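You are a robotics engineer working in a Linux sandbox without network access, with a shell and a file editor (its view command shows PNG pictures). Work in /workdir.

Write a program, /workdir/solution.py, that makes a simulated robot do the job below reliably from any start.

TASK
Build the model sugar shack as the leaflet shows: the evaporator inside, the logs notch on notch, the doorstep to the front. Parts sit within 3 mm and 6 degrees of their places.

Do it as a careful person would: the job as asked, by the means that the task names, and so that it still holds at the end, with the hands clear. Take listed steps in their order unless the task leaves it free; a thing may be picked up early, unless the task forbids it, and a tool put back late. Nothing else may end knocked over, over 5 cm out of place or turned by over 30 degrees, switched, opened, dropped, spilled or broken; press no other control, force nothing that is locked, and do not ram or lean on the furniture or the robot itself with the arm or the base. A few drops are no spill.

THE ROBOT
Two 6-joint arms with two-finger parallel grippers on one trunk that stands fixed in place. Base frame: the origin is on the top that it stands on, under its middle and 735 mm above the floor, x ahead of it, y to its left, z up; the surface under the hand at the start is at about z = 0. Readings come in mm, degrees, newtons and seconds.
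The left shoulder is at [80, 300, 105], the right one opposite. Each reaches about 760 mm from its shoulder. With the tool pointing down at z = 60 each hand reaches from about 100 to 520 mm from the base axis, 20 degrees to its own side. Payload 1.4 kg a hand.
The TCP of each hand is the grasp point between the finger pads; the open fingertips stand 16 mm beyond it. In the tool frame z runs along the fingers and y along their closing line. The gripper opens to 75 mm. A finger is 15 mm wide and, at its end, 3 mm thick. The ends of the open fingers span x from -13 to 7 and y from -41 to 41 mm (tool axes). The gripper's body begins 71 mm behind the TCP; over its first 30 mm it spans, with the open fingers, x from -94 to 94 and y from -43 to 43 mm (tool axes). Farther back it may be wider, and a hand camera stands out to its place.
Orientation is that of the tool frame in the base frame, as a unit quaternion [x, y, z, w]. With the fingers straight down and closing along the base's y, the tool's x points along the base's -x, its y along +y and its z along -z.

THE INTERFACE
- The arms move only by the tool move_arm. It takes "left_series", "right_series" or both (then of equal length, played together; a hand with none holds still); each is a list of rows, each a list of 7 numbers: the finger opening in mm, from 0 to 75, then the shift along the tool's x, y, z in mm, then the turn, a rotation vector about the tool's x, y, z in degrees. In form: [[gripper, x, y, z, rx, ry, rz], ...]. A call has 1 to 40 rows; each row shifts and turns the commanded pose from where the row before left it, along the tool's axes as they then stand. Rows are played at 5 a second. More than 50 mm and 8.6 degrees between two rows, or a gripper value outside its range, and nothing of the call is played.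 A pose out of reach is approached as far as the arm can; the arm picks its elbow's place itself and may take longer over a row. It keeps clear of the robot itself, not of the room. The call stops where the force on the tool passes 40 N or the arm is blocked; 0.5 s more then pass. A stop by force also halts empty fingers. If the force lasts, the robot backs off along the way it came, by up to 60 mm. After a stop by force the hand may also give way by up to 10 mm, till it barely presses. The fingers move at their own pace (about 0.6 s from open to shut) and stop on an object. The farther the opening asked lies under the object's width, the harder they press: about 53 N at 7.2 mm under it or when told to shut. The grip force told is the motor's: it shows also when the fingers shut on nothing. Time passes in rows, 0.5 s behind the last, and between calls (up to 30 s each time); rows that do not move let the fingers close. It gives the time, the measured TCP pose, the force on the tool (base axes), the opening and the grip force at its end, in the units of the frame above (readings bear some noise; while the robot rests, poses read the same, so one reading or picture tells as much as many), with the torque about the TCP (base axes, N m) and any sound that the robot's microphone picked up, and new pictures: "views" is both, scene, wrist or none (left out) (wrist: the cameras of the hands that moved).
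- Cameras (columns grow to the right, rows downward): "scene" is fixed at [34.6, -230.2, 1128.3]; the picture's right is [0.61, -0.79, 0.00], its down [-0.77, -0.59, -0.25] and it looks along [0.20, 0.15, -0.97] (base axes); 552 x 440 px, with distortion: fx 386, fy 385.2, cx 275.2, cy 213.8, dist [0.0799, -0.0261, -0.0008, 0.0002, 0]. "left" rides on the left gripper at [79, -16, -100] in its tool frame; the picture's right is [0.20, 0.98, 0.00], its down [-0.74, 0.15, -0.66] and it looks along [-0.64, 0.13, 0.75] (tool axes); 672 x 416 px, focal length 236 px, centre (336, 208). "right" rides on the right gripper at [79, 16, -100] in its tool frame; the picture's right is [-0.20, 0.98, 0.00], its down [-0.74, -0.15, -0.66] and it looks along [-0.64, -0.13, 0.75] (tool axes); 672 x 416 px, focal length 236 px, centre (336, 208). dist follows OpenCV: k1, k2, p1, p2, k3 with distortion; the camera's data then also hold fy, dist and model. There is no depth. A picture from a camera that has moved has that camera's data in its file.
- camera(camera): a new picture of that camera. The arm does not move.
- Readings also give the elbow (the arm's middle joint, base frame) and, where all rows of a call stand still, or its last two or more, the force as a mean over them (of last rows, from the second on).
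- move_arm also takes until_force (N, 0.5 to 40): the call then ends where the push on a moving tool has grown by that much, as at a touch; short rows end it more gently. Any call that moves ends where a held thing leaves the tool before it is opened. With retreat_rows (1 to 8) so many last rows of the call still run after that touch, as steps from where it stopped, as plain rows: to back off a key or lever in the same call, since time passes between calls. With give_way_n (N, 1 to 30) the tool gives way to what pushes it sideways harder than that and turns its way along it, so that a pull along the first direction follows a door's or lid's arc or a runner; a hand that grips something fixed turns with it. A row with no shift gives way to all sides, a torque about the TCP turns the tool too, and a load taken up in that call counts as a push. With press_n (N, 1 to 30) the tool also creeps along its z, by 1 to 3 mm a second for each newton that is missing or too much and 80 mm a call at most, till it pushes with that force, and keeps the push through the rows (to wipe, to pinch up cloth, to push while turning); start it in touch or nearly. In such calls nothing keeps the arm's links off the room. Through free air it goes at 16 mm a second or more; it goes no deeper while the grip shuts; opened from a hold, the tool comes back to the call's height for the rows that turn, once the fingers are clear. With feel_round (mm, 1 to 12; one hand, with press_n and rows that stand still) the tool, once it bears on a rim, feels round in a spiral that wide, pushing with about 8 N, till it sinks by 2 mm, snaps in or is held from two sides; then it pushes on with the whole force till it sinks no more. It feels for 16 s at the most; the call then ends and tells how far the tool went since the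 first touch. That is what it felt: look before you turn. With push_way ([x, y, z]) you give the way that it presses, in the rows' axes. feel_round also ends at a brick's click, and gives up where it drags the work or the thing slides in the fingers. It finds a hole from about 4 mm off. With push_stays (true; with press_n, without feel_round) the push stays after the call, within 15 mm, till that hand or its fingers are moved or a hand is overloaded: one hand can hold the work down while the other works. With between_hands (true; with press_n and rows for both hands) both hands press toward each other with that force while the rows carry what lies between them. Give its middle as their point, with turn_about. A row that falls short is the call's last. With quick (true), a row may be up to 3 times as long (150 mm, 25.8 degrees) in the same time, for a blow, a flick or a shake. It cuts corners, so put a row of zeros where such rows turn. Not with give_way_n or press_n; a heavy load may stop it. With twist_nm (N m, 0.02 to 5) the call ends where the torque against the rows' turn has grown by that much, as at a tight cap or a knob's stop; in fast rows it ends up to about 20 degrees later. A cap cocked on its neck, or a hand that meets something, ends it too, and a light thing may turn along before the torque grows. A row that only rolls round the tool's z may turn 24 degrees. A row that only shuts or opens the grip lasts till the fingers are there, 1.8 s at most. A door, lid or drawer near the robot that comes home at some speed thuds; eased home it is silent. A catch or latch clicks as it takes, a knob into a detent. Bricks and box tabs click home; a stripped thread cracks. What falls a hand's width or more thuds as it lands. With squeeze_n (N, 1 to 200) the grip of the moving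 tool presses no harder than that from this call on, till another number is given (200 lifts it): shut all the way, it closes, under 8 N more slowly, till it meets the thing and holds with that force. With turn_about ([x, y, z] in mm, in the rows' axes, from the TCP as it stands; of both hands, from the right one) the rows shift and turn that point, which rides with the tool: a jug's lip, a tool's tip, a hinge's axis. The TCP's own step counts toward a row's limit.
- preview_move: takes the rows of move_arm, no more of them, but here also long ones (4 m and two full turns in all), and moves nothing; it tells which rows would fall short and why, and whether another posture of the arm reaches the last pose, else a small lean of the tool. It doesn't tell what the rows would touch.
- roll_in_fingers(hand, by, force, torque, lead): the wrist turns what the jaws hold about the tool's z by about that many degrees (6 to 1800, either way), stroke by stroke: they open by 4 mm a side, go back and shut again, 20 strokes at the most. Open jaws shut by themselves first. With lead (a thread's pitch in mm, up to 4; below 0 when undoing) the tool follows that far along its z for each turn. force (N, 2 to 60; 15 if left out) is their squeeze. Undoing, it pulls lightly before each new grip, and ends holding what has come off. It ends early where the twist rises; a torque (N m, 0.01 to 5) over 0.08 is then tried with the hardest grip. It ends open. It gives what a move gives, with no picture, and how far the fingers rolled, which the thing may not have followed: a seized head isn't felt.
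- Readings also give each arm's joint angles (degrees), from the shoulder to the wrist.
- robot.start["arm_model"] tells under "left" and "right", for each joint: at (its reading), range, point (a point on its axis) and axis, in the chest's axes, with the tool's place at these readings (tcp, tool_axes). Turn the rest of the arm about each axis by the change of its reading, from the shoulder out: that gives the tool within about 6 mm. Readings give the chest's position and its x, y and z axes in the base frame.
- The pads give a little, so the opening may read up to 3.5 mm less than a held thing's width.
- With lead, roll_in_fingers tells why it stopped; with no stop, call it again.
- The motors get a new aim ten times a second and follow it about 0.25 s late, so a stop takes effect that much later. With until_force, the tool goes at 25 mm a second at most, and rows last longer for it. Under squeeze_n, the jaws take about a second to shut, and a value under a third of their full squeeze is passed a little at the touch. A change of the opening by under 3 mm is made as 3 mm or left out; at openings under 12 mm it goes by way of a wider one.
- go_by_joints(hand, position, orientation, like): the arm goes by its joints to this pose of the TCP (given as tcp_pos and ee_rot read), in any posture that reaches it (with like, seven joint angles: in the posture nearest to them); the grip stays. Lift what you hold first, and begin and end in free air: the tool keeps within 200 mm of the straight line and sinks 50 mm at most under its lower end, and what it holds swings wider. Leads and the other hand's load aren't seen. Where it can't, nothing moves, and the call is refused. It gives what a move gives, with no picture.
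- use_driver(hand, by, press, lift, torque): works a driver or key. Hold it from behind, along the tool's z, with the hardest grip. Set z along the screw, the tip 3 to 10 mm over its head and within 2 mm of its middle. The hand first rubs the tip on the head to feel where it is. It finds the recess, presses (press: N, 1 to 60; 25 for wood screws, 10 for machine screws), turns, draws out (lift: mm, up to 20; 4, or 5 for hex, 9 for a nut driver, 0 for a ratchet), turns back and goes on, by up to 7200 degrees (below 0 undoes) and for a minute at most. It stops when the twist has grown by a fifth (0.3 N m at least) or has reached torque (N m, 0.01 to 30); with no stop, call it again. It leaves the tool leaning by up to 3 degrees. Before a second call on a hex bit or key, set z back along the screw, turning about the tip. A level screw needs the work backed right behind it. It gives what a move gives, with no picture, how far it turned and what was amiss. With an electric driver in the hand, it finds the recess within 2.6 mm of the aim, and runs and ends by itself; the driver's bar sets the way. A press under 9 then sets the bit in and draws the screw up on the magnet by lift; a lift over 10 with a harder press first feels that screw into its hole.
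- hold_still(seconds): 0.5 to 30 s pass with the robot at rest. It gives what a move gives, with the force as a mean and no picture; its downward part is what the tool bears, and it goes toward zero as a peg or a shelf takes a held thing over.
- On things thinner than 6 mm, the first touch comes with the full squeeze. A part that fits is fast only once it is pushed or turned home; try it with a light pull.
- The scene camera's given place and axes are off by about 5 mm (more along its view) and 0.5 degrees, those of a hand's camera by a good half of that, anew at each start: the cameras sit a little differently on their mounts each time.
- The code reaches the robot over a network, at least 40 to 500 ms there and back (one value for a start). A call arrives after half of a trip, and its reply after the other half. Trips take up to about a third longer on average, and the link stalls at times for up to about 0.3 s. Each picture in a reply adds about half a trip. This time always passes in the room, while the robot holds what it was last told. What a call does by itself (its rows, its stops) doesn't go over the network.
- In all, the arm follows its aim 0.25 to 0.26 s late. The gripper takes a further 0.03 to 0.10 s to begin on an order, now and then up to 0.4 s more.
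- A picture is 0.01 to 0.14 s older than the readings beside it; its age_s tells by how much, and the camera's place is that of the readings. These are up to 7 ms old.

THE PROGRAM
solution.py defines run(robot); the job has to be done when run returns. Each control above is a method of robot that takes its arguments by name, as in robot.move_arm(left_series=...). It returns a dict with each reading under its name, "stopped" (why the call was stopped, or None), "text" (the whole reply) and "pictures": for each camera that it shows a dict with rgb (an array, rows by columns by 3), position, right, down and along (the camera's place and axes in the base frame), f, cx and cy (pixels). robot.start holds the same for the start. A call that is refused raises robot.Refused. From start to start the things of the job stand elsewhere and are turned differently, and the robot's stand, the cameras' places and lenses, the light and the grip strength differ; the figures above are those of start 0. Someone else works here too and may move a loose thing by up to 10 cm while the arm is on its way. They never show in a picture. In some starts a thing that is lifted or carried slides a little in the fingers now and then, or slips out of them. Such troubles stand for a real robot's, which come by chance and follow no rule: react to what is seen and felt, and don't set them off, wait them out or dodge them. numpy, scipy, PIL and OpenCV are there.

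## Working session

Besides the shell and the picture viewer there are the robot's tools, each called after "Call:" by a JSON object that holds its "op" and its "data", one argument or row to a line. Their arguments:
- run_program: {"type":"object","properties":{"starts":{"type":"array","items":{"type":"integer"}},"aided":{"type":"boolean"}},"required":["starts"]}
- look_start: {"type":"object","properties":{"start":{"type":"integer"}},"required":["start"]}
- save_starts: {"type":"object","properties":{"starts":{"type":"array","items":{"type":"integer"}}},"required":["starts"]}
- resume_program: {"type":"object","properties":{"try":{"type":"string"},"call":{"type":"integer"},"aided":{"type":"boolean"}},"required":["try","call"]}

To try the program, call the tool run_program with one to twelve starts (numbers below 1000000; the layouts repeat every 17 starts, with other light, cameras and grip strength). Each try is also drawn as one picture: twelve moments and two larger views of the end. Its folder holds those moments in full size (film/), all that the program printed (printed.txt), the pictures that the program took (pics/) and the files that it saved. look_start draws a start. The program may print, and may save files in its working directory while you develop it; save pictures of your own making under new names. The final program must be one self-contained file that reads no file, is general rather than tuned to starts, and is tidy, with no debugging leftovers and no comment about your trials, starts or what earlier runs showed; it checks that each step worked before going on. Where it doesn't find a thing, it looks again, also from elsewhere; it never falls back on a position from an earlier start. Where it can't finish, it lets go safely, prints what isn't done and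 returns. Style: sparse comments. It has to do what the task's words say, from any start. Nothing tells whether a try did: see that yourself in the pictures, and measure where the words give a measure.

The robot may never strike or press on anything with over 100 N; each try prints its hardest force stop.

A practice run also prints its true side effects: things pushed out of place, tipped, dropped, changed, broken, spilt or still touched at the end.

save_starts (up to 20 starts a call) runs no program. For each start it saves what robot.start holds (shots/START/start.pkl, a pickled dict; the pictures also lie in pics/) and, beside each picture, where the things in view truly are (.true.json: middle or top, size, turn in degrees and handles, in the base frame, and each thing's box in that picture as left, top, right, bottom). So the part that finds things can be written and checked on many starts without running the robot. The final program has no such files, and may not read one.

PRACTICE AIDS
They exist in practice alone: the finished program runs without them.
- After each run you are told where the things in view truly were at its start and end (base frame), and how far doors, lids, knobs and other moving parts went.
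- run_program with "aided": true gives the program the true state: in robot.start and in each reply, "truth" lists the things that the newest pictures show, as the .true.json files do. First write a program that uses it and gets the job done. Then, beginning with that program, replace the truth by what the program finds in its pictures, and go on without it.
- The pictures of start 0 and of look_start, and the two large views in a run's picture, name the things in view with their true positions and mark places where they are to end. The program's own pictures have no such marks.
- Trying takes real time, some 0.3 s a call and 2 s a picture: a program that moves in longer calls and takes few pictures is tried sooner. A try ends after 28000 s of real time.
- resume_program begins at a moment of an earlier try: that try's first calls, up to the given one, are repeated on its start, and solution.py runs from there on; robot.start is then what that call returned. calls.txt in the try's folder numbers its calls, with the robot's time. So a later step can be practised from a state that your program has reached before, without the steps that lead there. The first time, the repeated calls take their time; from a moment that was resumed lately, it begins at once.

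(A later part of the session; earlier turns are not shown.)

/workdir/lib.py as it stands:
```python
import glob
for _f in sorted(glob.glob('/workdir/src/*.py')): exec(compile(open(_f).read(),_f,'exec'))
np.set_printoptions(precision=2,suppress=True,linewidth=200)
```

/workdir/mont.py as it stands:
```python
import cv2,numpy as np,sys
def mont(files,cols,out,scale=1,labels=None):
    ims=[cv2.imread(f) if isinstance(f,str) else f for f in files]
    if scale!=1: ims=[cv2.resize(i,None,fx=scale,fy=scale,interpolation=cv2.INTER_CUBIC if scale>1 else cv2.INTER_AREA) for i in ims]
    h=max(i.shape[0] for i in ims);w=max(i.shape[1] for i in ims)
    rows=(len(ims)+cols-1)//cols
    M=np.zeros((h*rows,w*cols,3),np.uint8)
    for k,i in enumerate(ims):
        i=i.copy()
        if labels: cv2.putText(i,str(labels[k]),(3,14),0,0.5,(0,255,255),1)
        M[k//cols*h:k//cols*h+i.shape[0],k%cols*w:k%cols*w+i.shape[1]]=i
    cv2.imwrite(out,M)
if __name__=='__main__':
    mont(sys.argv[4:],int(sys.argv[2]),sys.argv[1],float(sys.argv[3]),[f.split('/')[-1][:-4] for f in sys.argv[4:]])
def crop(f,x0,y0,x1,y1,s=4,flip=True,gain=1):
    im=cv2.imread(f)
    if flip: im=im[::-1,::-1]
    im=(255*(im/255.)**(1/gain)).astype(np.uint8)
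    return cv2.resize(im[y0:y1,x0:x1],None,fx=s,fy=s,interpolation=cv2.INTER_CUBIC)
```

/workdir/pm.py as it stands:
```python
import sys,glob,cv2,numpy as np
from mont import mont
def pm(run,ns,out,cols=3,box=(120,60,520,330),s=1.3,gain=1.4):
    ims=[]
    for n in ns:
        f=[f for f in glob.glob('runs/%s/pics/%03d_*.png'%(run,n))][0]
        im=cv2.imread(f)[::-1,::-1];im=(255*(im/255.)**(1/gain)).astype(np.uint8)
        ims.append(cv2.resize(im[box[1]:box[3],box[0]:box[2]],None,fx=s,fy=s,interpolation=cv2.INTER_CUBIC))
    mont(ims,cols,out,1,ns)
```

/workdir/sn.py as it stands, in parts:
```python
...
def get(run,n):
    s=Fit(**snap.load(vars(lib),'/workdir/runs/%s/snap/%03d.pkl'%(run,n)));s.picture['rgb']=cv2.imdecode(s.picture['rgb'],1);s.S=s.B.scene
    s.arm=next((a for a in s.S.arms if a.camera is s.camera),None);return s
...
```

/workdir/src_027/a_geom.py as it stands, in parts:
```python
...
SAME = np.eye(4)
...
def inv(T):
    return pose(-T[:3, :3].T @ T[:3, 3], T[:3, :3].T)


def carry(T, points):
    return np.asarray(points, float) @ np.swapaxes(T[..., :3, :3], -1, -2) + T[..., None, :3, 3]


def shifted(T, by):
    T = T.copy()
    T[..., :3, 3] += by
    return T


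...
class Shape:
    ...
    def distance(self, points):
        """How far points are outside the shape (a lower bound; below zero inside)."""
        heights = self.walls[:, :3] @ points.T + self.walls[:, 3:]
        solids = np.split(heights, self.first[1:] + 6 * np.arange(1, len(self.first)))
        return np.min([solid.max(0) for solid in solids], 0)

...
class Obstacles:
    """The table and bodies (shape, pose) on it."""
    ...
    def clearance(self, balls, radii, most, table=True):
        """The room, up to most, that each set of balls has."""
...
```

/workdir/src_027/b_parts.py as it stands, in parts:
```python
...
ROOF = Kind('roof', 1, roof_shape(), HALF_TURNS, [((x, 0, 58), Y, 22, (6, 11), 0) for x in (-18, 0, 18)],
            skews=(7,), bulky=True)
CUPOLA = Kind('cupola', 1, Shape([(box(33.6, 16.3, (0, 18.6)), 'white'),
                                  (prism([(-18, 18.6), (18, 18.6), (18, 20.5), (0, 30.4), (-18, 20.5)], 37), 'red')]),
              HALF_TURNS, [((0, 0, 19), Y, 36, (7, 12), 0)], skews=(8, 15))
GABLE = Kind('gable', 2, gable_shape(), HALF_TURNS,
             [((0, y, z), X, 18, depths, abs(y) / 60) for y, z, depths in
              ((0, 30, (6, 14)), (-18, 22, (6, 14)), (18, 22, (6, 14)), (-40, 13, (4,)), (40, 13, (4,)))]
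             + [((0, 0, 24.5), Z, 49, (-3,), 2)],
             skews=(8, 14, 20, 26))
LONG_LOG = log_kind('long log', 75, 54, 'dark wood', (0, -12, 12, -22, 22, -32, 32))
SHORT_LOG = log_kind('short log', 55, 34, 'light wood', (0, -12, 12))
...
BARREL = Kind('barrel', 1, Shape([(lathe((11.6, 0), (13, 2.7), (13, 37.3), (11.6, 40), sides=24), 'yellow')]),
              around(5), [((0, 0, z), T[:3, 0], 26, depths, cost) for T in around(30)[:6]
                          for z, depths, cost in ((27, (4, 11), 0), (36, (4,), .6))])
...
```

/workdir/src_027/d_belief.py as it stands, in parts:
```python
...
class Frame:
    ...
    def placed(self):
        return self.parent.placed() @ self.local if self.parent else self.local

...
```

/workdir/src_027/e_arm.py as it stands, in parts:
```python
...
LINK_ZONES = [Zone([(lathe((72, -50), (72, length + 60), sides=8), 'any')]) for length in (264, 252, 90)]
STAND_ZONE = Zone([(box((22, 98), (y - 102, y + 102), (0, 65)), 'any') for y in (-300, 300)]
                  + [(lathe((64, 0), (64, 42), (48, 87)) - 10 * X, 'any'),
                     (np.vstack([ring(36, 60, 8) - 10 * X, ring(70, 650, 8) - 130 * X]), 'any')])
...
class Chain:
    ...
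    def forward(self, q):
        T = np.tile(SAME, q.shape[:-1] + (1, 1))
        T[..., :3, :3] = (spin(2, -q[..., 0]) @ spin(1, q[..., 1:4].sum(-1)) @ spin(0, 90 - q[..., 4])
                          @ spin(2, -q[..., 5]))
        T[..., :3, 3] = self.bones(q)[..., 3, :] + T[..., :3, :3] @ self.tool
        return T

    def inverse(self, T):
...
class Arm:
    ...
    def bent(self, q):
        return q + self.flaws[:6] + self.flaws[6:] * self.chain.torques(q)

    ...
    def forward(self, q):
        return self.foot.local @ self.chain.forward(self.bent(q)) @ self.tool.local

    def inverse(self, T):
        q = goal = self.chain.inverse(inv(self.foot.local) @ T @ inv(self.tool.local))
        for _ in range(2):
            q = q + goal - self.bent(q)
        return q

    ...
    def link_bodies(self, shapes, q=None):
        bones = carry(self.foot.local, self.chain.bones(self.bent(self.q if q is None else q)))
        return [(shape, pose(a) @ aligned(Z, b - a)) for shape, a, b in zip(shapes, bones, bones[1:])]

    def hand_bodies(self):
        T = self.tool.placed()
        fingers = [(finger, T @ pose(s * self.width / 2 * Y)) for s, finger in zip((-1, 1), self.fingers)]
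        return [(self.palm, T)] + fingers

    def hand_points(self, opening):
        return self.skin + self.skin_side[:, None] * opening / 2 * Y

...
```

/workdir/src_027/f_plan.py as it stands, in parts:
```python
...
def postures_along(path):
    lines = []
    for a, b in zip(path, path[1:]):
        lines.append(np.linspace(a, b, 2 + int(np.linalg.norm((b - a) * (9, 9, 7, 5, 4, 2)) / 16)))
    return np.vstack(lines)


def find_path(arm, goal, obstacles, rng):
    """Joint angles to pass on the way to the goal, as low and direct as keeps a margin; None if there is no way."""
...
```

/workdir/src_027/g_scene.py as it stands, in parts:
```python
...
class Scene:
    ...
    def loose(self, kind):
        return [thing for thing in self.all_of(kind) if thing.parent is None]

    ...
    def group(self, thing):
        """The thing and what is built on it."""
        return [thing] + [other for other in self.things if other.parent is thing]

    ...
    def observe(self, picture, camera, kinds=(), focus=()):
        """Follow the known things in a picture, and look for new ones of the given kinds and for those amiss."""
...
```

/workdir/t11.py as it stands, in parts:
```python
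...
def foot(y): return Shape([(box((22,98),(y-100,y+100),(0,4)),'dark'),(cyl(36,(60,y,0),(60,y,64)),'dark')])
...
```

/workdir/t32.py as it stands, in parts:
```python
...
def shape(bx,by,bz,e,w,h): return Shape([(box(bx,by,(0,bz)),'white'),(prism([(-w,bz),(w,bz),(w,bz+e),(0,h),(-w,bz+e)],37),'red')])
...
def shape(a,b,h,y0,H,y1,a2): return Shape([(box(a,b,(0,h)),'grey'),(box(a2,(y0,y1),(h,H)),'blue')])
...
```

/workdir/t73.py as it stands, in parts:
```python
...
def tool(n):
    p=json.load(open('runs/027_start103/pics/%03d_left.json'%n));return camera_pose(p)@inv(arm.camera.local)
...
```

```bash
cd /workdir; cat src/b_parts.py; python3 -c "
from pm import pm
pm('027_start109',[987,991,995,1017],'/tmp/m.png',2,(0,0,672,416),1.3)"
```

```text
# ---------------------------------------------------------------- the kit

MATERIALS = ['table', 'light wood', 'dark wood', 'green', 'red', 'blue', 'yellow', 'grey', 'dark', 'white', 'steel',
             'any']
TIP = 16
FINGER = [(TIP, -6, 3), (-10, -27, 7.5), (-32, -45, 17), (-50, -62, 24), (-62, -92, 25)]  # z, far x, thickness
HALF_TURNS = [SAME, turn(Z, 180)]
LOG_TURNS = HALF_TURNS + [turn(X, 180), turn(Y, 180)]
ROLLS = np.arange(-90, 90, 5)


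class Kind:
    """A kind of part. A pinch is (middle, closing axis, width, depths of the fingertips past the middle, cost).

    A bulky part is best held on the camera's side, where it hides the least."""

    def __init__(self, name, count, shape, symmetries=(SAME,), pinches=(), lookalikes=(), skews=(), notch=0,
                 yaws=(0, 360), bulky=False):
        self.name, self.count, self.shape, self.notch, self.yaws, self.bulky = name, count, shape, notch, yaws, bulky
        self.symmetries, self.lookalikes = np.array(symmetries), list(lookalikes)
        self.hull, self.surface = Shape([(shape.corners, 'grey')]), shape.scatter(500)
        self.skin, self.fine_skin = shape.skin(7, 200), shape.skin(4, 600)
        grid = np.array(list(itertools.product(*np.linspace(shape.corners.min(0), shape.corners.max(0), 30).T)))
        self.middle = grid[shape.distance(grid) < -.01].mean(0)
        self.downs = np.array([-Z, Y]) if notch else self.stable_sides() if pinches else -Z[None]
        self.rests = [self.laid(aligned(down, -Z)) for i, down in enumerate(self.downs)
                      if not (self.symmetries[:, :3, :3] @ down @ self.downs[:i].T > .96).any()]
        self.grips = [grip for pinch in pinches for grip in self.pinched(*pinch, skews)]
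        self.grasps, self.picks, self.costs = (np.array([getattr(grip, name) for grip in self.grips])
                                               for name in ('grasp', 'pick', 'cost'))

    def pinched(self, middle, axis, width, depths, cost, skews):
        """Tool poses for a pinch. Out of level reach the hand picks askew, and the part tips into the pads."""
        levels, reaches = np.array(FINGER)[::-1, :2].T
        for side, angle in itertools.product((1, -1), range(0, 360, 10)):
            centred = pose(middle) @ aligned(Y, side * np.array(axis, float)) @ turn(Y, angle)
            x, y, z = carry(inv(centred), self.fine_skin).T
            for depth in depths:
                level = z + TIP - depth
                under_pads = (level < TIP + 1) & (x < 8) & (x > np.interp(level, levels, reaches) - 1)
                if (abs(y[under_pads]) > width / 2 + .5).any():
                    continue
                grasp = centred @ pose((depth - TIP) * Z)
                drawbacks = .3 * (1 - depth / max(depths)) + self.bulky * (.6 - middle[0] * np.sign(grasp[0, 0]) / 30)
                for skew in [0] + [s * skew for skew in skews for s in (-1, 1) if grasp[2, 2] < -.7]:
                    tipped = pose(middle) @ turn(np.cross(axis, Z), skew) @ pose(np.negative(middle))
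                    yield Fit(grasp=grasp, pick=tipped @ grasp, width=width, span=width + .6 * abs(skew),
                              cost=cost + drawbacks + .5 * bool(skew))

    def stable_sides(self):
        """The directions that can point down as it lies on the table, upright first."""
        planes = self.hull.planes
        feet = self.middle - planes[:, :3] * (planes[:, :3] @ self.middle + planes[:, 3])[:, None]
        beyond = np.where(planes[:, :3] @ planes[:, :3].T < .995, feet @ planes[:, :3].T + planes[:, 3], -1)
        downs = planes[beyond.max(1) < -.3, :3]
        return downs[np.argsort(downs[:, 2])]

    def leaning(self, T, share):
        """Just above the table and stood up from lying as at T, all but for a share of the lean that topples it."""
        up, corners = T[2, :3] * (1, 1, 0), self.shape.corners
        lean = share * ((self.middle - corners[corners[:, 2] < .5]) @ up).max() / self.middle[2]
        attitude = aligned(Z + lean * up, Z)
        return shifted(attitude, Z * (5 * share - carry(attitude, corners)[:, 2].min()))

    def laid(self, T):
        """The nearest pose in which it lies on the table; a log may have rolled by any angle."""
        downs = (T[:3, 0] * T[2, 0] - Z)[None] if self.notch else self.downs @ T[:3, :3].T
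        T = pose(T[:3, 3]) @ aligned(downs[downs[:, 2].argmin()], -Z) @ pose(axes=T[:3, :3])
        return shifted(T, -Z * carry(T, self.shape.corners)[:, 2].min())


def log_solids(half, notch, material, sill=False):
    body = [tuple(corner) for corner in ring(9 / np.cos(np.pi / 12), 0, 12)[:, :2]]
    neck = [(s * y, t * z) for s in (-1, 1) for t in (-1, 1) for y, z in ((9, 2.41), (7.75, 4.5))]
    if sill:
        body, neck = ([(y, z) for y, z in outline if z > 0] + [(9, 0), (-9, 0)] for outline in (body, neck))
    solids = [prism(body, notch - 10)]
    for s in (-1, 1):
        solids += [prism(body, (s * (notch + 10), s * half)), prism(neck, (s * (notch - 10), s * (notch + 10)))]
    return [(points, material) for points in solids]


def log_kind(name, half, notch, material, offsets):
    pinches = [((x, 0, 0), turn(X, roll)[:3, 1], 18, (0, 2, 4, 6), abs(x) / 60)
               for roll in range(0, 180, 10) for x in offsets[:3 if roll else None]]
    return Kind(name, 6, Shape(log_solids(half, notch, material)), LOG_TURNS, pinches,
                [pose(x * X) for x in (-36, -16, 16, 36)], notch=notch)


def roll_of(T):
    """How far a log has rolled from lying with its notches up and down."""
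    return (np.degrees(np.arctan2(T[2, 1], T[2, 2])) + 90) % 180 - 90


def notch_outline(eye, x):
    """How far the outline of a log draws in at its notch at x, for each roll; the eye is in its unrolled frame."""
    aslant = abs((np.degrees(np.arctan2(-eye[..., 1:2], eye[..., 2:])) - ROLLS + 90) % 180 - 90)
    hollow = 8.5 * np.hypot(eye[..., 1:2], eye[..., 2:]) / (abs(eye[..., :1] - x) + 1)
    return 9 - np.maximum(9 * np.cos(np.radians(np.clip(aslant - 27, 0, 60))), np.sqrt(np.maximum(81 - hollow ** 2, 0)))


def base_shape():
    sills = [(points + (4, y, 22), material) for y in (-34, 34)
             for points, material in log_solids(75, 54, 'dark wood', sill=True)]
    pockets = [rim((-25, 33), (-13, 13), 22), rim((-20, 12), (-65.3, -45.3), 22), rim((75, 101), (-13, 13), 22),
               ring(14, 22) - 88 * X]
    return Shape([(box(112, 74, (0, 22)), 'green')] + sills, pockets)


def gable_shape():
    solids = [prism([(-55, 4.5), (55, 4.5), (55, 10.5), (0, 49), (-55, 10.5)], 9), box(9, 24, (0, 4.5)),
              box(9, (44, 55), (0, 4.5)), box(9, (-55, -44), (0, 4.5))]
    return Shape([(points, 'grey') for points in solids])


def roof_shape():
    def slab(side, width, top, bottom):
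        return [corner for t in (top, bottom) for corner in
                ((0, 50.6 - 1.22 * t), (side * (width - .573 * t), 50.6 - .7 * width - .819 * t))]

    solids = [box(28.8, 10.85, (42, 66))]
    for side in (-1, 1):
        solids.append(prism(slab(side, 64.7, 0, 3.1), 69))
        solids += [prism(slab(side, 61.6, 3.1, 9.1), (end * 65, end * 69)) for end in (-1, 1)]
    return Shape([(points, 'red') for points in solids])


def around(step):
    return [turn(Z, angle) for angle in range(0, 360, step)]


LEAFLET = Kind('leaflet', 1, Shape([(prism([(0, 0), (4, 0), (148, 262), (144, 264)], 212), 'white')]),
               lookalikes=[pose(x * X) for x in (-83, -40, 40, 83)], yaws=(-100, -80))
BASE = Kind('base', 1, base_shape(), lookalikes=[turn(Z, 180)])
ROOF = Kind('roof', 1, roof_shape(), HALF_TURNS, [((x, 0, 58), Y, 22, (6, 11), 0) for x in (-18, 0, 18)],
            skews=(7,), bulky=True)
CUPOLA = Kind('cupola', 1, Shape([(box(33.6, 16.3, (0, 18.6)), 'white'),
                                  (prism([(-18, 18.6), (18, 18.6), (18, 20.5), (0, 30.4), (-18, 20.5)], 37), 'red')]),
              HALF_TURNS, [((0, 0, 19), Y, 36, (7, 12), 0)], skews=(8, 15))
GABLE = Kind('gable', 2, gable_shape(), HALF_TURNS,
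             [((0, y, z), X, 18, depths, abs(y) / 60) for y, z, depths in
              ((0, 30, (6, 14)), (-18, 22, (6, 14)), (18, 22, (6, 14)), (-40, 13, (4,)), (40, 13, (4,)))]
             + [((0, 0, 24.5), Z, 49, (-3,), 2)],
             skews=(8, 14, 20, 26))
LONG_LOG = log_kind('long log', 75, 54, 'dark wood', (0, -12, 12, -22, 22, -32, 32))
SHORT_LOG = log_kind('short log', 55, 34, 'light wood', (0, -12, 12))
CHIMNEY = Kind('chimney', 1, Shape([(box(11.8, 11.8, (0, 58)), 'grey'), (lathe((6.5, 58), (6.5, 132)), 'any'),
                                    (lathe((10, 132), (1, 139.3)), 'steel')]), around(90),
               [((0, 0, 46), axis, 23.6, (6, 14), 0) for axis in (X, Y)]
               + [((0, 0, z), T[:3, 0], width, depths, cost) for T in around(15)[:12] for z, width, depths, cost in
                  ((80, 13, (6, 12), .3), (100, 13, (6, 12), .4), (115, 13, (6, 12), .5), (132, 20, (5, 10), 1.5))],
               around(30)[1:3])
EVAPORATOR = Kind('evaporator', 1, Shape([(box(27.8, 11.8, (0, 26)), 'dark'), (box(27.2, 11.6, (26, 33.7)), 'steel')]),
                  HALF_TURNS, [((0, 0, 22), Y, 23.4, (4, 8), 0), ((0, 0, 22), X, 55.8, (4, 8), .2)])
DOOR = Kind('door', 1, Shape([(box(15, 8.8, (0, 10.7)), 'grey'), (box(15, (1.3, 8.6), (10.7, 55.8)), 'blue')]),
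            pinches=[((0, 5, 46), Y, 7.7, (4, 9), .2), ((0, 5, 42), X, 29.6, (4, 14), 0)]
            + [((0, y, 42), X, 29.6, (1,), 1.5) for y in (2, 6)],
            lookalikes=[pose((0, 10, 0)) @ turn(Z, 180)])
BARREL = Kind('barrel', 1, Shape([(lathe((11.6, 0), (13, 2.7), (13, 37.3), (11.6, 40), sides=24), 'yellow')]),
              around(5), [((0, 0, z), T[:3, 0], 26, depths, cost) for T in around(30)[:6]
                          for z, depths, cost in ((27, (4, 11), 0), (36, (4,), .6))])
KINDS = [LEAFLET, BASE, ROOF, CUPOLA, BARREL, DOOR, GABLE, EVAPORATOR, CHIMNEY, LONG_LOG, SHORT_LOG]


class Step:
    """A part's seat, how deep it goes into what holds it, and the side from which it comes.

    Holders are earlier steps on which it rests at two bearings, with some slack."""

    def __init__(self, kind, seat, depth=0, holders=(), bearing=0 * Z, slack=0, away=0 * Z):
        self.kind, self.seat, self.depth, self.away = kind, seat, depth, away
        self.holders, self.bearings, self.slack = holders, seat[:3, 3] + [bearing, -bearing], slack
        self.thing, self.stopovers = None, 0

    def target(self):
        """Its seat, drawn toward where the holders have come to lie."""
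        if not self.holders:
            return self.seat
        offsets = np.array([carry(step.thing.local @ inv(step.thing.seat), point)[0] - point
                            for step, point in zip(self.holders, self.bearings)]) * (1, 1, 0)
        offsets -= offsets.clip(-self.slack, self.slack)
        span = self.bearings[0] - self.bearings[1]
        yaw = np.degrees(np.cross(span, offsets[0] - offsets[1])[2] / (span @ span))
        return shifted(self.seat, offsets.mean(0)) @ turn(Z, yaw)


def leaflet_steps():
    """The parts in the leaflet's order, with their seats on the base; its front is -y."""
    steps, along = [Step(DOOR, pose((-4, -55.3, 15)), 7), Step(EVAPORATOR, pose((4, 0, 15)), 7)], []
    for z in (31, 49, 67):
        across = [Step(SHORT_LOG, pose((4 + x, 0, z)) @ turn(Z, 90), 4.5, along, 34 * Y, .8) for x in (54, -54)]
        along = [Step(LONG_LOG, pose((4, y, z + 9)), 4.5, across, 54 * X, .8) for y in (34, -34)]
        steps += across + along
    gables = [Step(GABLE, pose((4 + x, 0, 76)), 4.5, along, 34 * Y, .2) for x in (54, -54)]
    roof = Step(ROOF, pose((4, 0, 78.7)), 8.5, gables, 54 * X, 1.2)
    return steps + gables + [roof, Step(CUPOLA, pose((4, 0, 135.5)), 8.5, [roof, roof], 29 * X, .2),
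                             Step(BARREL, pose((-88, 0, 15)), 7, away=-X), Step(CHIMNEY, pose((88, 0, 15)), 7, away=X)]
```

View /tmp/m.png

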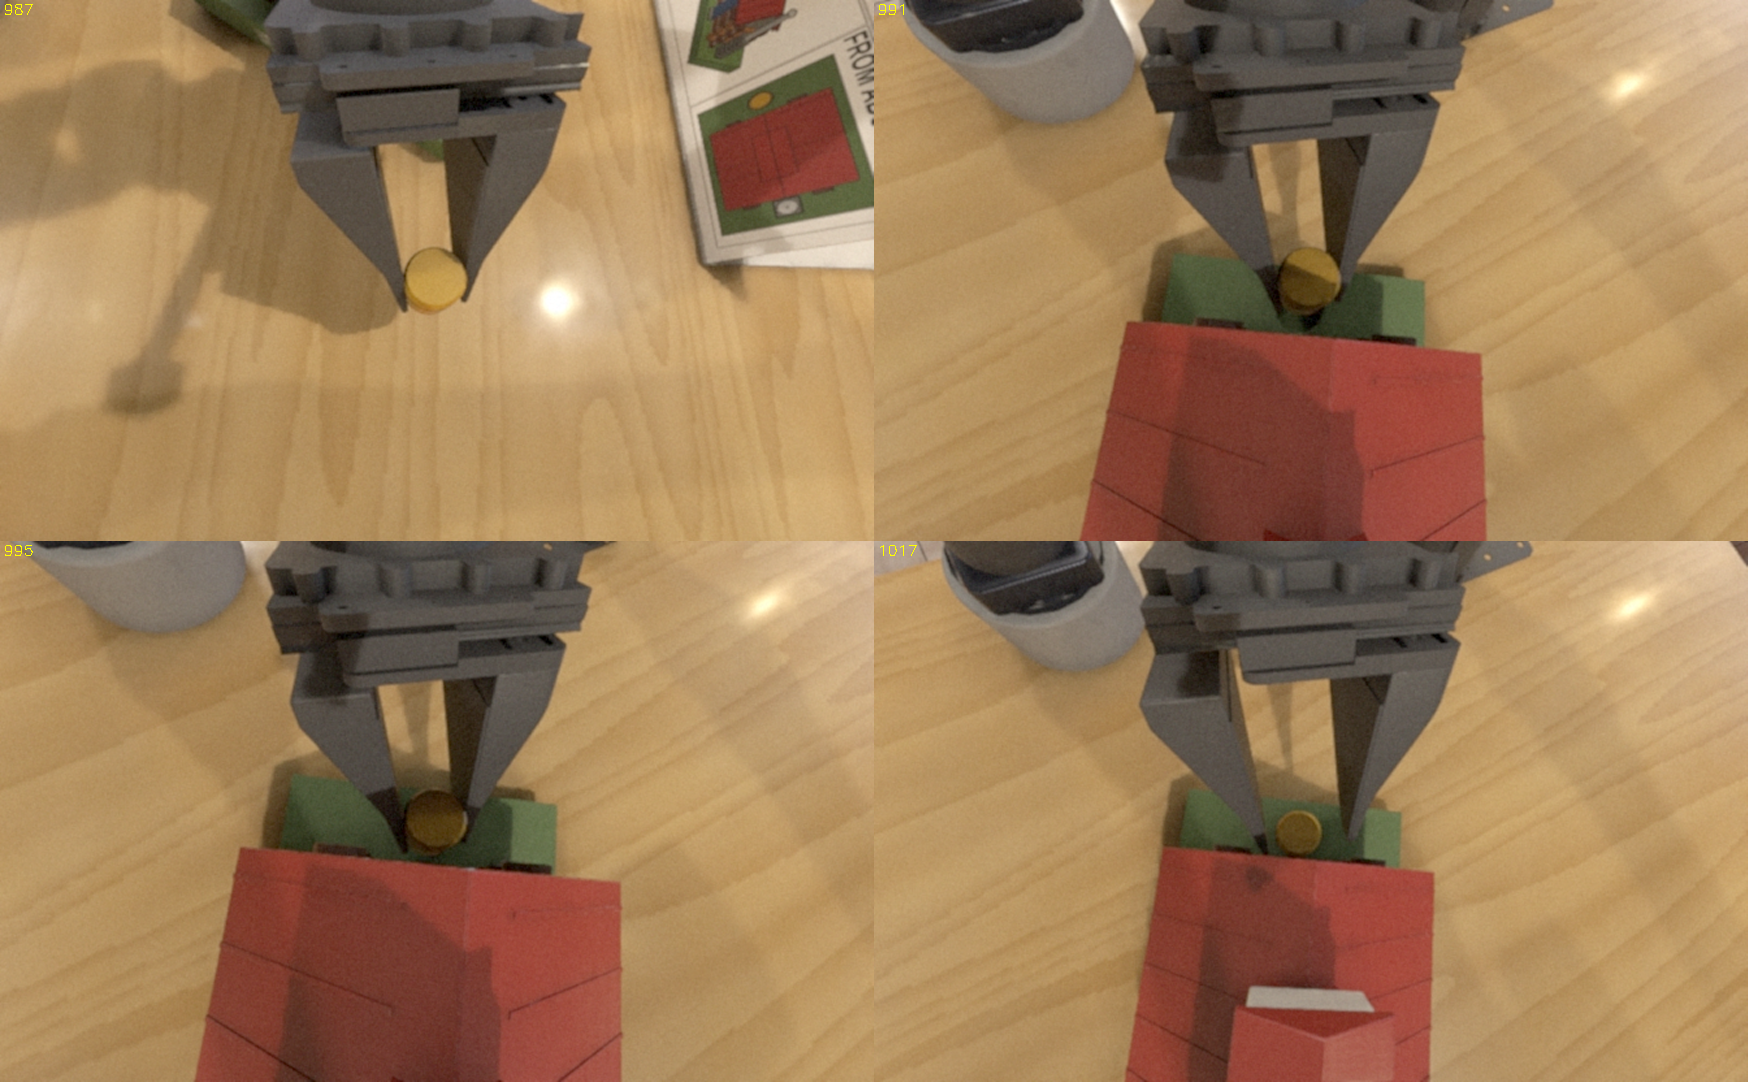

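```bash
cd /workdir; cat > t76.py <<'E'
from sn import *
s=get('027_start109',143);B=s.B;S=s.S;arm=s.arm
S.observe(s.picture,s.camera)
st=B.steps[18];thing=arm.held;print(thing and thing.kind.name, arm.q)
goal=get('027_start109',144).arm.q
other=B.other(arm)
bodies=[(STAND_ZONE,SAME),*other.link_bodies(LINK_ZONES),*other.hand_bodies()]
ob=Obstacles(bodies+S.bodies([thing]))
path=find_path(arm,goal,ob,S.rng)
print(np.array(path).round(0))
load=carry(thing.local,thing.kind.skin)
q=postures_along([arm.q]+path)
base=B.base;back=inv(base.placed())
house=[t for t in S.group(base) if t.kind in (ROOF,CUPOLA)]
for x in q[::2]:
    T=arm.forward(x);pts=np.vstack([arm.hand_points(arm.width),load]);P=carry(T,pts)
    out=[]
    for t in house:
        d=t.kind.shape.distance(carry(inv(t.placed()),P));k=d.argmin();out.append('%s %.0f at %s'%(t.kind.name,d[k],pts[k].round()))
    print(x.round(),'tcp',carry(back,T[:3,3])[0].round(),'room %.0f'%arm.clearance(x[None],ob,arm.width,load,60)[0],out)
E
python3 t76.py; grep -n "" runs/027_start109/calls.txt | sed -n 985,1000p
```

```text
barrel [-39.6   22.12  99.89  73.88  65.5   58.  ]
[[-40.  20.  92.  85.  65.  58.]
 [-40.   6.  89.  85.  65.  58.]
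 [-83.  20.  69.  81.  63.  79.]
 [-83.  34.  71.  81.  63.  79.]
 [-83.  35.  80.  70.  63.  79.]]
[-40.  22. 100.  74.  66.  58.] tcp [ 153. -167.   76.] room 9 ['cupola 35 at [ -74.  -13. -168.]', 'roof 12 at [-92. -10. -68.]']
[-40.  21.  97.  77.  65.  58.] tcp [ 153. -166.   93.] room 16 ['cupola 40 at [ -74.  -13. -151.]', 'roof 19 at [-92. -19. -62.]']
[-40.  20.  94.  81.  65.  58.] tcp [ 153. -166.  110.] room 25 ['cupola 43 at [ -74.  -13. -143.]', 'roof 28 at [-92. -31. -62.]']
[-40.  20.  92.  85.  65.  58.] tcp [ 153. -167.  126.] room 36 ['cupola 45 at [-92. -22. -84.]', 'roof 39 at [-92. -48. -66.]']
[-40.  18.  91.  85.  65.  58.] tcp [ 153. -167.  135.] room 43 ['cupola 46 at [-92. -22. -84.]', 'roof 46 at [-92. -48. -84.]']
[-40.  14.  91.  85.  65.  58.] tcp [ 152. -167.  153.] room 49 ['cupola 50 at [-92. -31. -84.]', 'roof 52 at [-92. -48. -72.]']
[-40.  11.  90.  85.  65.  58.] tcp [ 152. -169.  171.] room 59 ['cupola 57 at [-92. -20. -82.]', 'roof 62 at [-92. -25. -62.]']
[-40.   7.  90.  85.  65.  58.] tcp [ 151. -172.  188.] room 60 ['cupola 62 at [-92. -25. -62.]', 'roof 70 at [-92. -19. -62.]']
[-40.   6.  89.  85.  65.  58.] tcp [ 150. -173.  197.] room 60 ['cupola 71 at [-92. -19. -62.]', 'roof 79 at [-92. -12. -62.]']
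[-43.   7.  88.  84.  65.  60.] tcp [ 140. -157.  199.] room 60 ['cupola 71 at [-80. -12. -57.]', 'roof 80 at [-92.   4. -66.]']
[-46.   8.  87.  84.  65.  61.] tcp [ 129. -140.  201.] room 60 ['cupola 69 at [-48. -29. -35.]', 'roof 76 at [-92.  12. -62.]']
[-49.   9.  85.  84.  65.  63.] tcp [ 117. -124.  202.] room 60 ['cupola 64 at [-40. -27. -26.]', 'roof 71 at [-36. -25. -21.]']
[-52.  10.  84.  83.  65.  64.] tcp [ 103. -109.  204.] room 60 ['cupola 58 at [-32. -22. -16.]', 'roof 66 at [-27. -20. -10.]']
[-55.  11.  82.  83.  64.  66.] tcp [ 88. -94. 205.] room 52 ['cupola 51 at [-22. -19.  -4.]', 'roof 58 at [-18. -18.   1.]']
[-58.  12.  81.  83.  64.  67.] tcp [ 72. -81. 207.] room 44 ['cupola 44 at [-17. -11.  26.]', 'roof 50 at [-16. -12.  23.]']
[-61.  13.  79.  83.  64.  69.] tcp [ 54. -68. 208.] room 32 ['cupola 32 at [-16. -12.  23.]', 'roof 37 at [-15. -12.  27.]']
[-64.  14.  78.  82.  64.  70.] tcp [ 36. -56. 210.] room 26 ['cupola 26 at [-5. -7. 33.]', 'roof 35 at [-4. -4. 33.]']
[-67.  15.  77.  82.  64.  72.] tcp [ 16. -45. 211.] room 25 ['cupola 25 at [-3.  2. 34.]', 'roof 34 at [-5.  7. 33.]']
[-70.  16.  75.  82.  63.  73.] tcp [ -4. -35. 212.] room 24 ['cupola 24 at [-10. -11.  30.]', 'roof 35 at [-10.  11.  30.]']
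[-74.  17.  74.  81.  63.  75.] tcp [-26. -27. 213.] room 21 ['cupola 21 at [-10. -11.  30.]', 'roof 36 at [-10.  11.  30.]']
[-77.  18.  72.  81.  63.  76.] tcp [-48. -20. 215.] room 19 ['cupola 19 at [-4. -4. 33.]', 'roof 37 at [-10.  11.  30.]']
[-80.  19.  71.  81.  63.  78.] tcp [-71. -14. 216.] room 26 ['cupola 26 at [-1.  2. 32.]', 'roof 39 at [-7.  9. 32.]']
[-83.  20.  69.  81.  63.  79.] tcp [-94. -10. 217.] room 46 ['cupola 46 at [ 7. 16. 16.]', 'roof 55 at [-12.  11.  29.]']
[-83.  21.  70.  81.  63.  79.] tcp [-95.  -8. 204.] room 43 ['cupola 46 at [ 7. 16. 16.]', 'roof 43 at [-12.  11.  29.]']
[-83.  25.  70.  81.  63.  79.] tcp [-97.  -4. 179.] room 21 ['cupola 47 at [ 7. 16. 16.]', 'roof 21 at [-3.  8. 31.]']
[-83.  28.  71.  81.  63.  79.] tcp [-97.  -2. 154.] room 16 ['cupola 47 at [ 7. 16. 16.]', 'roof 16 at [ 7. 16. 16.]']
[-83.  32.  71.  81.  63.  79.] tcp [-97.  -1. 130.] room 15 ['cupola 47 at [ 7. 16. 16.]', 'roof 15 at [ 7. 16. 16.]']
[-83.  34.  71.  81.  63.  79.] tcp [-97.  -1. 117.] room 15 ['cupola 48 at [ 7. 16. 13.]', 'roof 15 at [ 7. 16. 16.]']
[-83.  34.  74.  77.  63.  79.] tcp [-98.  -0. 100.] room 15 ['cupola 47 at [ 69.   6. -90.]', 'roof 16 at [ 7. 16. 16.]']
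[-83.  35.  77.  74.  63.  79.] tcp [-98.  -0.  84.] room 12 ['cupola 36 at [ 82.  13. -90.]', 'roof 20 at [14.  8.  1.]']
[-83.  35.  80.  70.  63.  79.] tcp [-97.  -1.  67.] room 11 ['cupola 28 at [101.  16. -90.]', 'roof 25 at [ 7. 19. -4.]']
985:985 1329.3 s move_arm
986:986 1330.2 s go_by_joints
987:987 1331.1 s move_arm
988:988 1338.9 s move_arm
989:989 1339.8 s go_by_joints
990:990 1344.7 s move_arm
991:991 1345.5 s go_by_joints
992:992 1346.5 s move_arm
993:993 1353.5 s move_arm
994:994 1354.3 s go_by_joints
995:995 1360.8 s move_arm
996:996 1361.7 s go_by_joints
997:997 1362.5 s move_arm
998:998 1363.7 s go_by_joints
999:999 1364.6 s go_by_joints
1000:1000 1365.4 s go_by_joints
```

```bash
cd /workdir; cat > t77.py <<'E'
from sn import *
s=get('027_start109',142);B=s.B;S=s.S;arm=s.arm
S.observe(s.picture,s.camera)
print(arm.chain.tool, arm.chain.links)
base=B.base;back=inv(base.placed())
house=[t for t in S.group(base) if t.kind in (ROOF,CUPOLA,GABLE,LONG_LOG,SHORT_LOG)]
barrel=S.loose(BARREL)[0]
T0=arm.tool.placed()
for z in (75,60,45,38,31):
    T=shifted(T0,(z-T0[2,3])*Z);x=arm.inverse(T);pts=arm.hand_points(46);P=carry(T,pts)
    out=[]
    for t in house:
        d=t.kind.shape.distance(carry(inv(t.placed()),P));k=d.argmin()
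        if d[k]<40: out.append('%s %.0f at %s house %s'%(t.kind.name,d[k],pts[k].round(),carry(back,P[k])[0].round()))
    bones=carry(arm.foot.local,arm.chain.bones(arm.bent(x)))
    print(z,x.round(),out,'\n   bones',carry(back,bones[2:]).round().tolist())
E
python3 t77.py; python3 -c "
import cv2
from mont import mont
a=[cv2.imread('runs/027_start109/film/'+f) for f in ('10_1239s.png','11_1468s.png')];print(a[0].shape)
mont(a,2,'/tmp/m.png',1)"
```

```text
[ 43.92   0.03 166.25] [264. -0.j   245.-59.99j  74. +0.02j]
75 [-40.  22. 100.  75.  66.  58.] ['short log 33 at [-92.  -4. -66.] house [ 77. -85.  86.]', 'cupola 36 at [ -74.  -13. -177.] house [ 56. -50. 190.]', 'long log 23 at [-92. -36. -62.] house [101. -65.  82.]', 'gable 18 at [-92. -20. -82.] house [ 83. -69. 100.]', 'roof 12 at [-92. -17. -73.] house [ 83. -74.  92.]', 'long log 27 at [-92. -42. -62.] house [106. -61.  82.]', 'long log 38 at [-92. -42. -62.] house [106. -61.  82.]', 'short log 24 at [-92. -13. -66.] house [ 83. -79.  86.]'] 
   bones [[74.0, -61.0, 268.0], [68.0, -82.0, 197.0]]
60 [-40.  23. 102.  71.  66.  58.] ['short log 24 at [-92. -13. -66.] house [ 83. -79.  71.]', 'cupola 30 at [ -74.  -13. -185.] house [ 53. -46. 183.]', 'long log 18 at [-92. -39. -84.] house [ 96. -55.  86.]', 'gable 16 at [-92. -20. -82.] house [ 83. -69.  85.]', 'roof 8 at [-92. -13. -84.] house [ 77. -73.  87.]', 'long log 23 at [-92. -36. -62.] house [101. -66.  67.]', 'long log 28 at [-92. -42. -62.] house [106. -61.  67.]', 'short log 18 at [-92. -13. -84.] house [ 77. -73.  87.]', 'short log 34 at [-92.  -4. -66.] house [ 77. -85.  71.]'] 
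   bones [[74.0, -61.0, 253.0], [68.0, -82.0, 182.0]]
45 [-40.  25. 104.  68.  66.  58.] ['short log 19 at [-92. -17. -73.] house [ 83. -74.  62.]', 'cupola 28 at [ -69.  -19. -185.] house [ 61. -46. 171.]', 'long log 17 at [-92. -31. -84.] house [ 90. -61.  71.]', 'gable 16 at [-92. -20. -82.] house [ 83. -69.  70.]', 'roof 10 at [-92. -22. -84.] house [ 84. -67.  71.]', 'long log 18 at [-92. -39. -84.] house [ 96. -55.  71.]', 'long log 23 at [-92. -39. -66.] house [102. -61.  56.]', 'short log 15 at [-92. -20. -82.] house [ 83. -69.  70.]', 'short log 25 at [-92. -13. -66.] house [ 83. -79.  56.]'] 
   bones [[74.0, -61.0, 238.0], [68.0, -82.0, 167.0]]
38 [-40.  25. 105.  67.  66.  58.] ['short log 17 at [-92. -13. -84.] house [ 77. -73.  65.]', 'cupola 28 at [ -63.  -25. -185.] house [ 69. -46. 167.]', 'long log 18 at [-92. -39. -84.] house [ 96. -55.  64.]', 'gable 16 at [-92. -20. -82.] house [ 83. -69.  63.]', 'roof 13 at [ -74.  -13. -101.] house [ 82. -78.  88.]', 'long log 18 at [-92. -31. -84.] house [ 90. -61.  64.]', 'long log 22 at [-92. -36. -62.] house [101. -66.  45.]', 'short log 15 at [-92. -20. -82.] house [ 83. -69.  63.]', 'short log 24 at [-92. -17. -73.] house [ 83. -74.  55.]'] 
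   bones [[74.0, -61.0, 231.0], [68.0, -82.0, 160.0]]
31 [-40.  26. 106.  65.  66.  58.] ['short log 16 at [-92. -20. -82.] house [ 83. -69.  56.]', 'cupola 28 at [ -63.  -25. -185.] house [ 69. -46. 160.]', 'long log 18 at [-92. -39. -84.] house [ 96. -55.  57.]', 'gable 16 at [ -74.  -13. -118.] house [ 76. -72.  95.]', 'roof 10 at [ -74.  -13. -109.] house [ 79. -75.  88.]', 'long log 18 at [-92. -39. -84.] house [ 96. -55.  57.]', 'long log 17 at [-92. -39. -84.] house [ 96. -55.  57.]', 'short log 17 at [-92. -13. -84.] house [ 77. -73.  58.]', 'short log 21 at [-92. -17. -73.] house [ 83. -74.  48.]'] 
   bones [[74.0, -61.0, 224.0], [68.0, -82.0, 153.0]]
(400, 640, 3)
```

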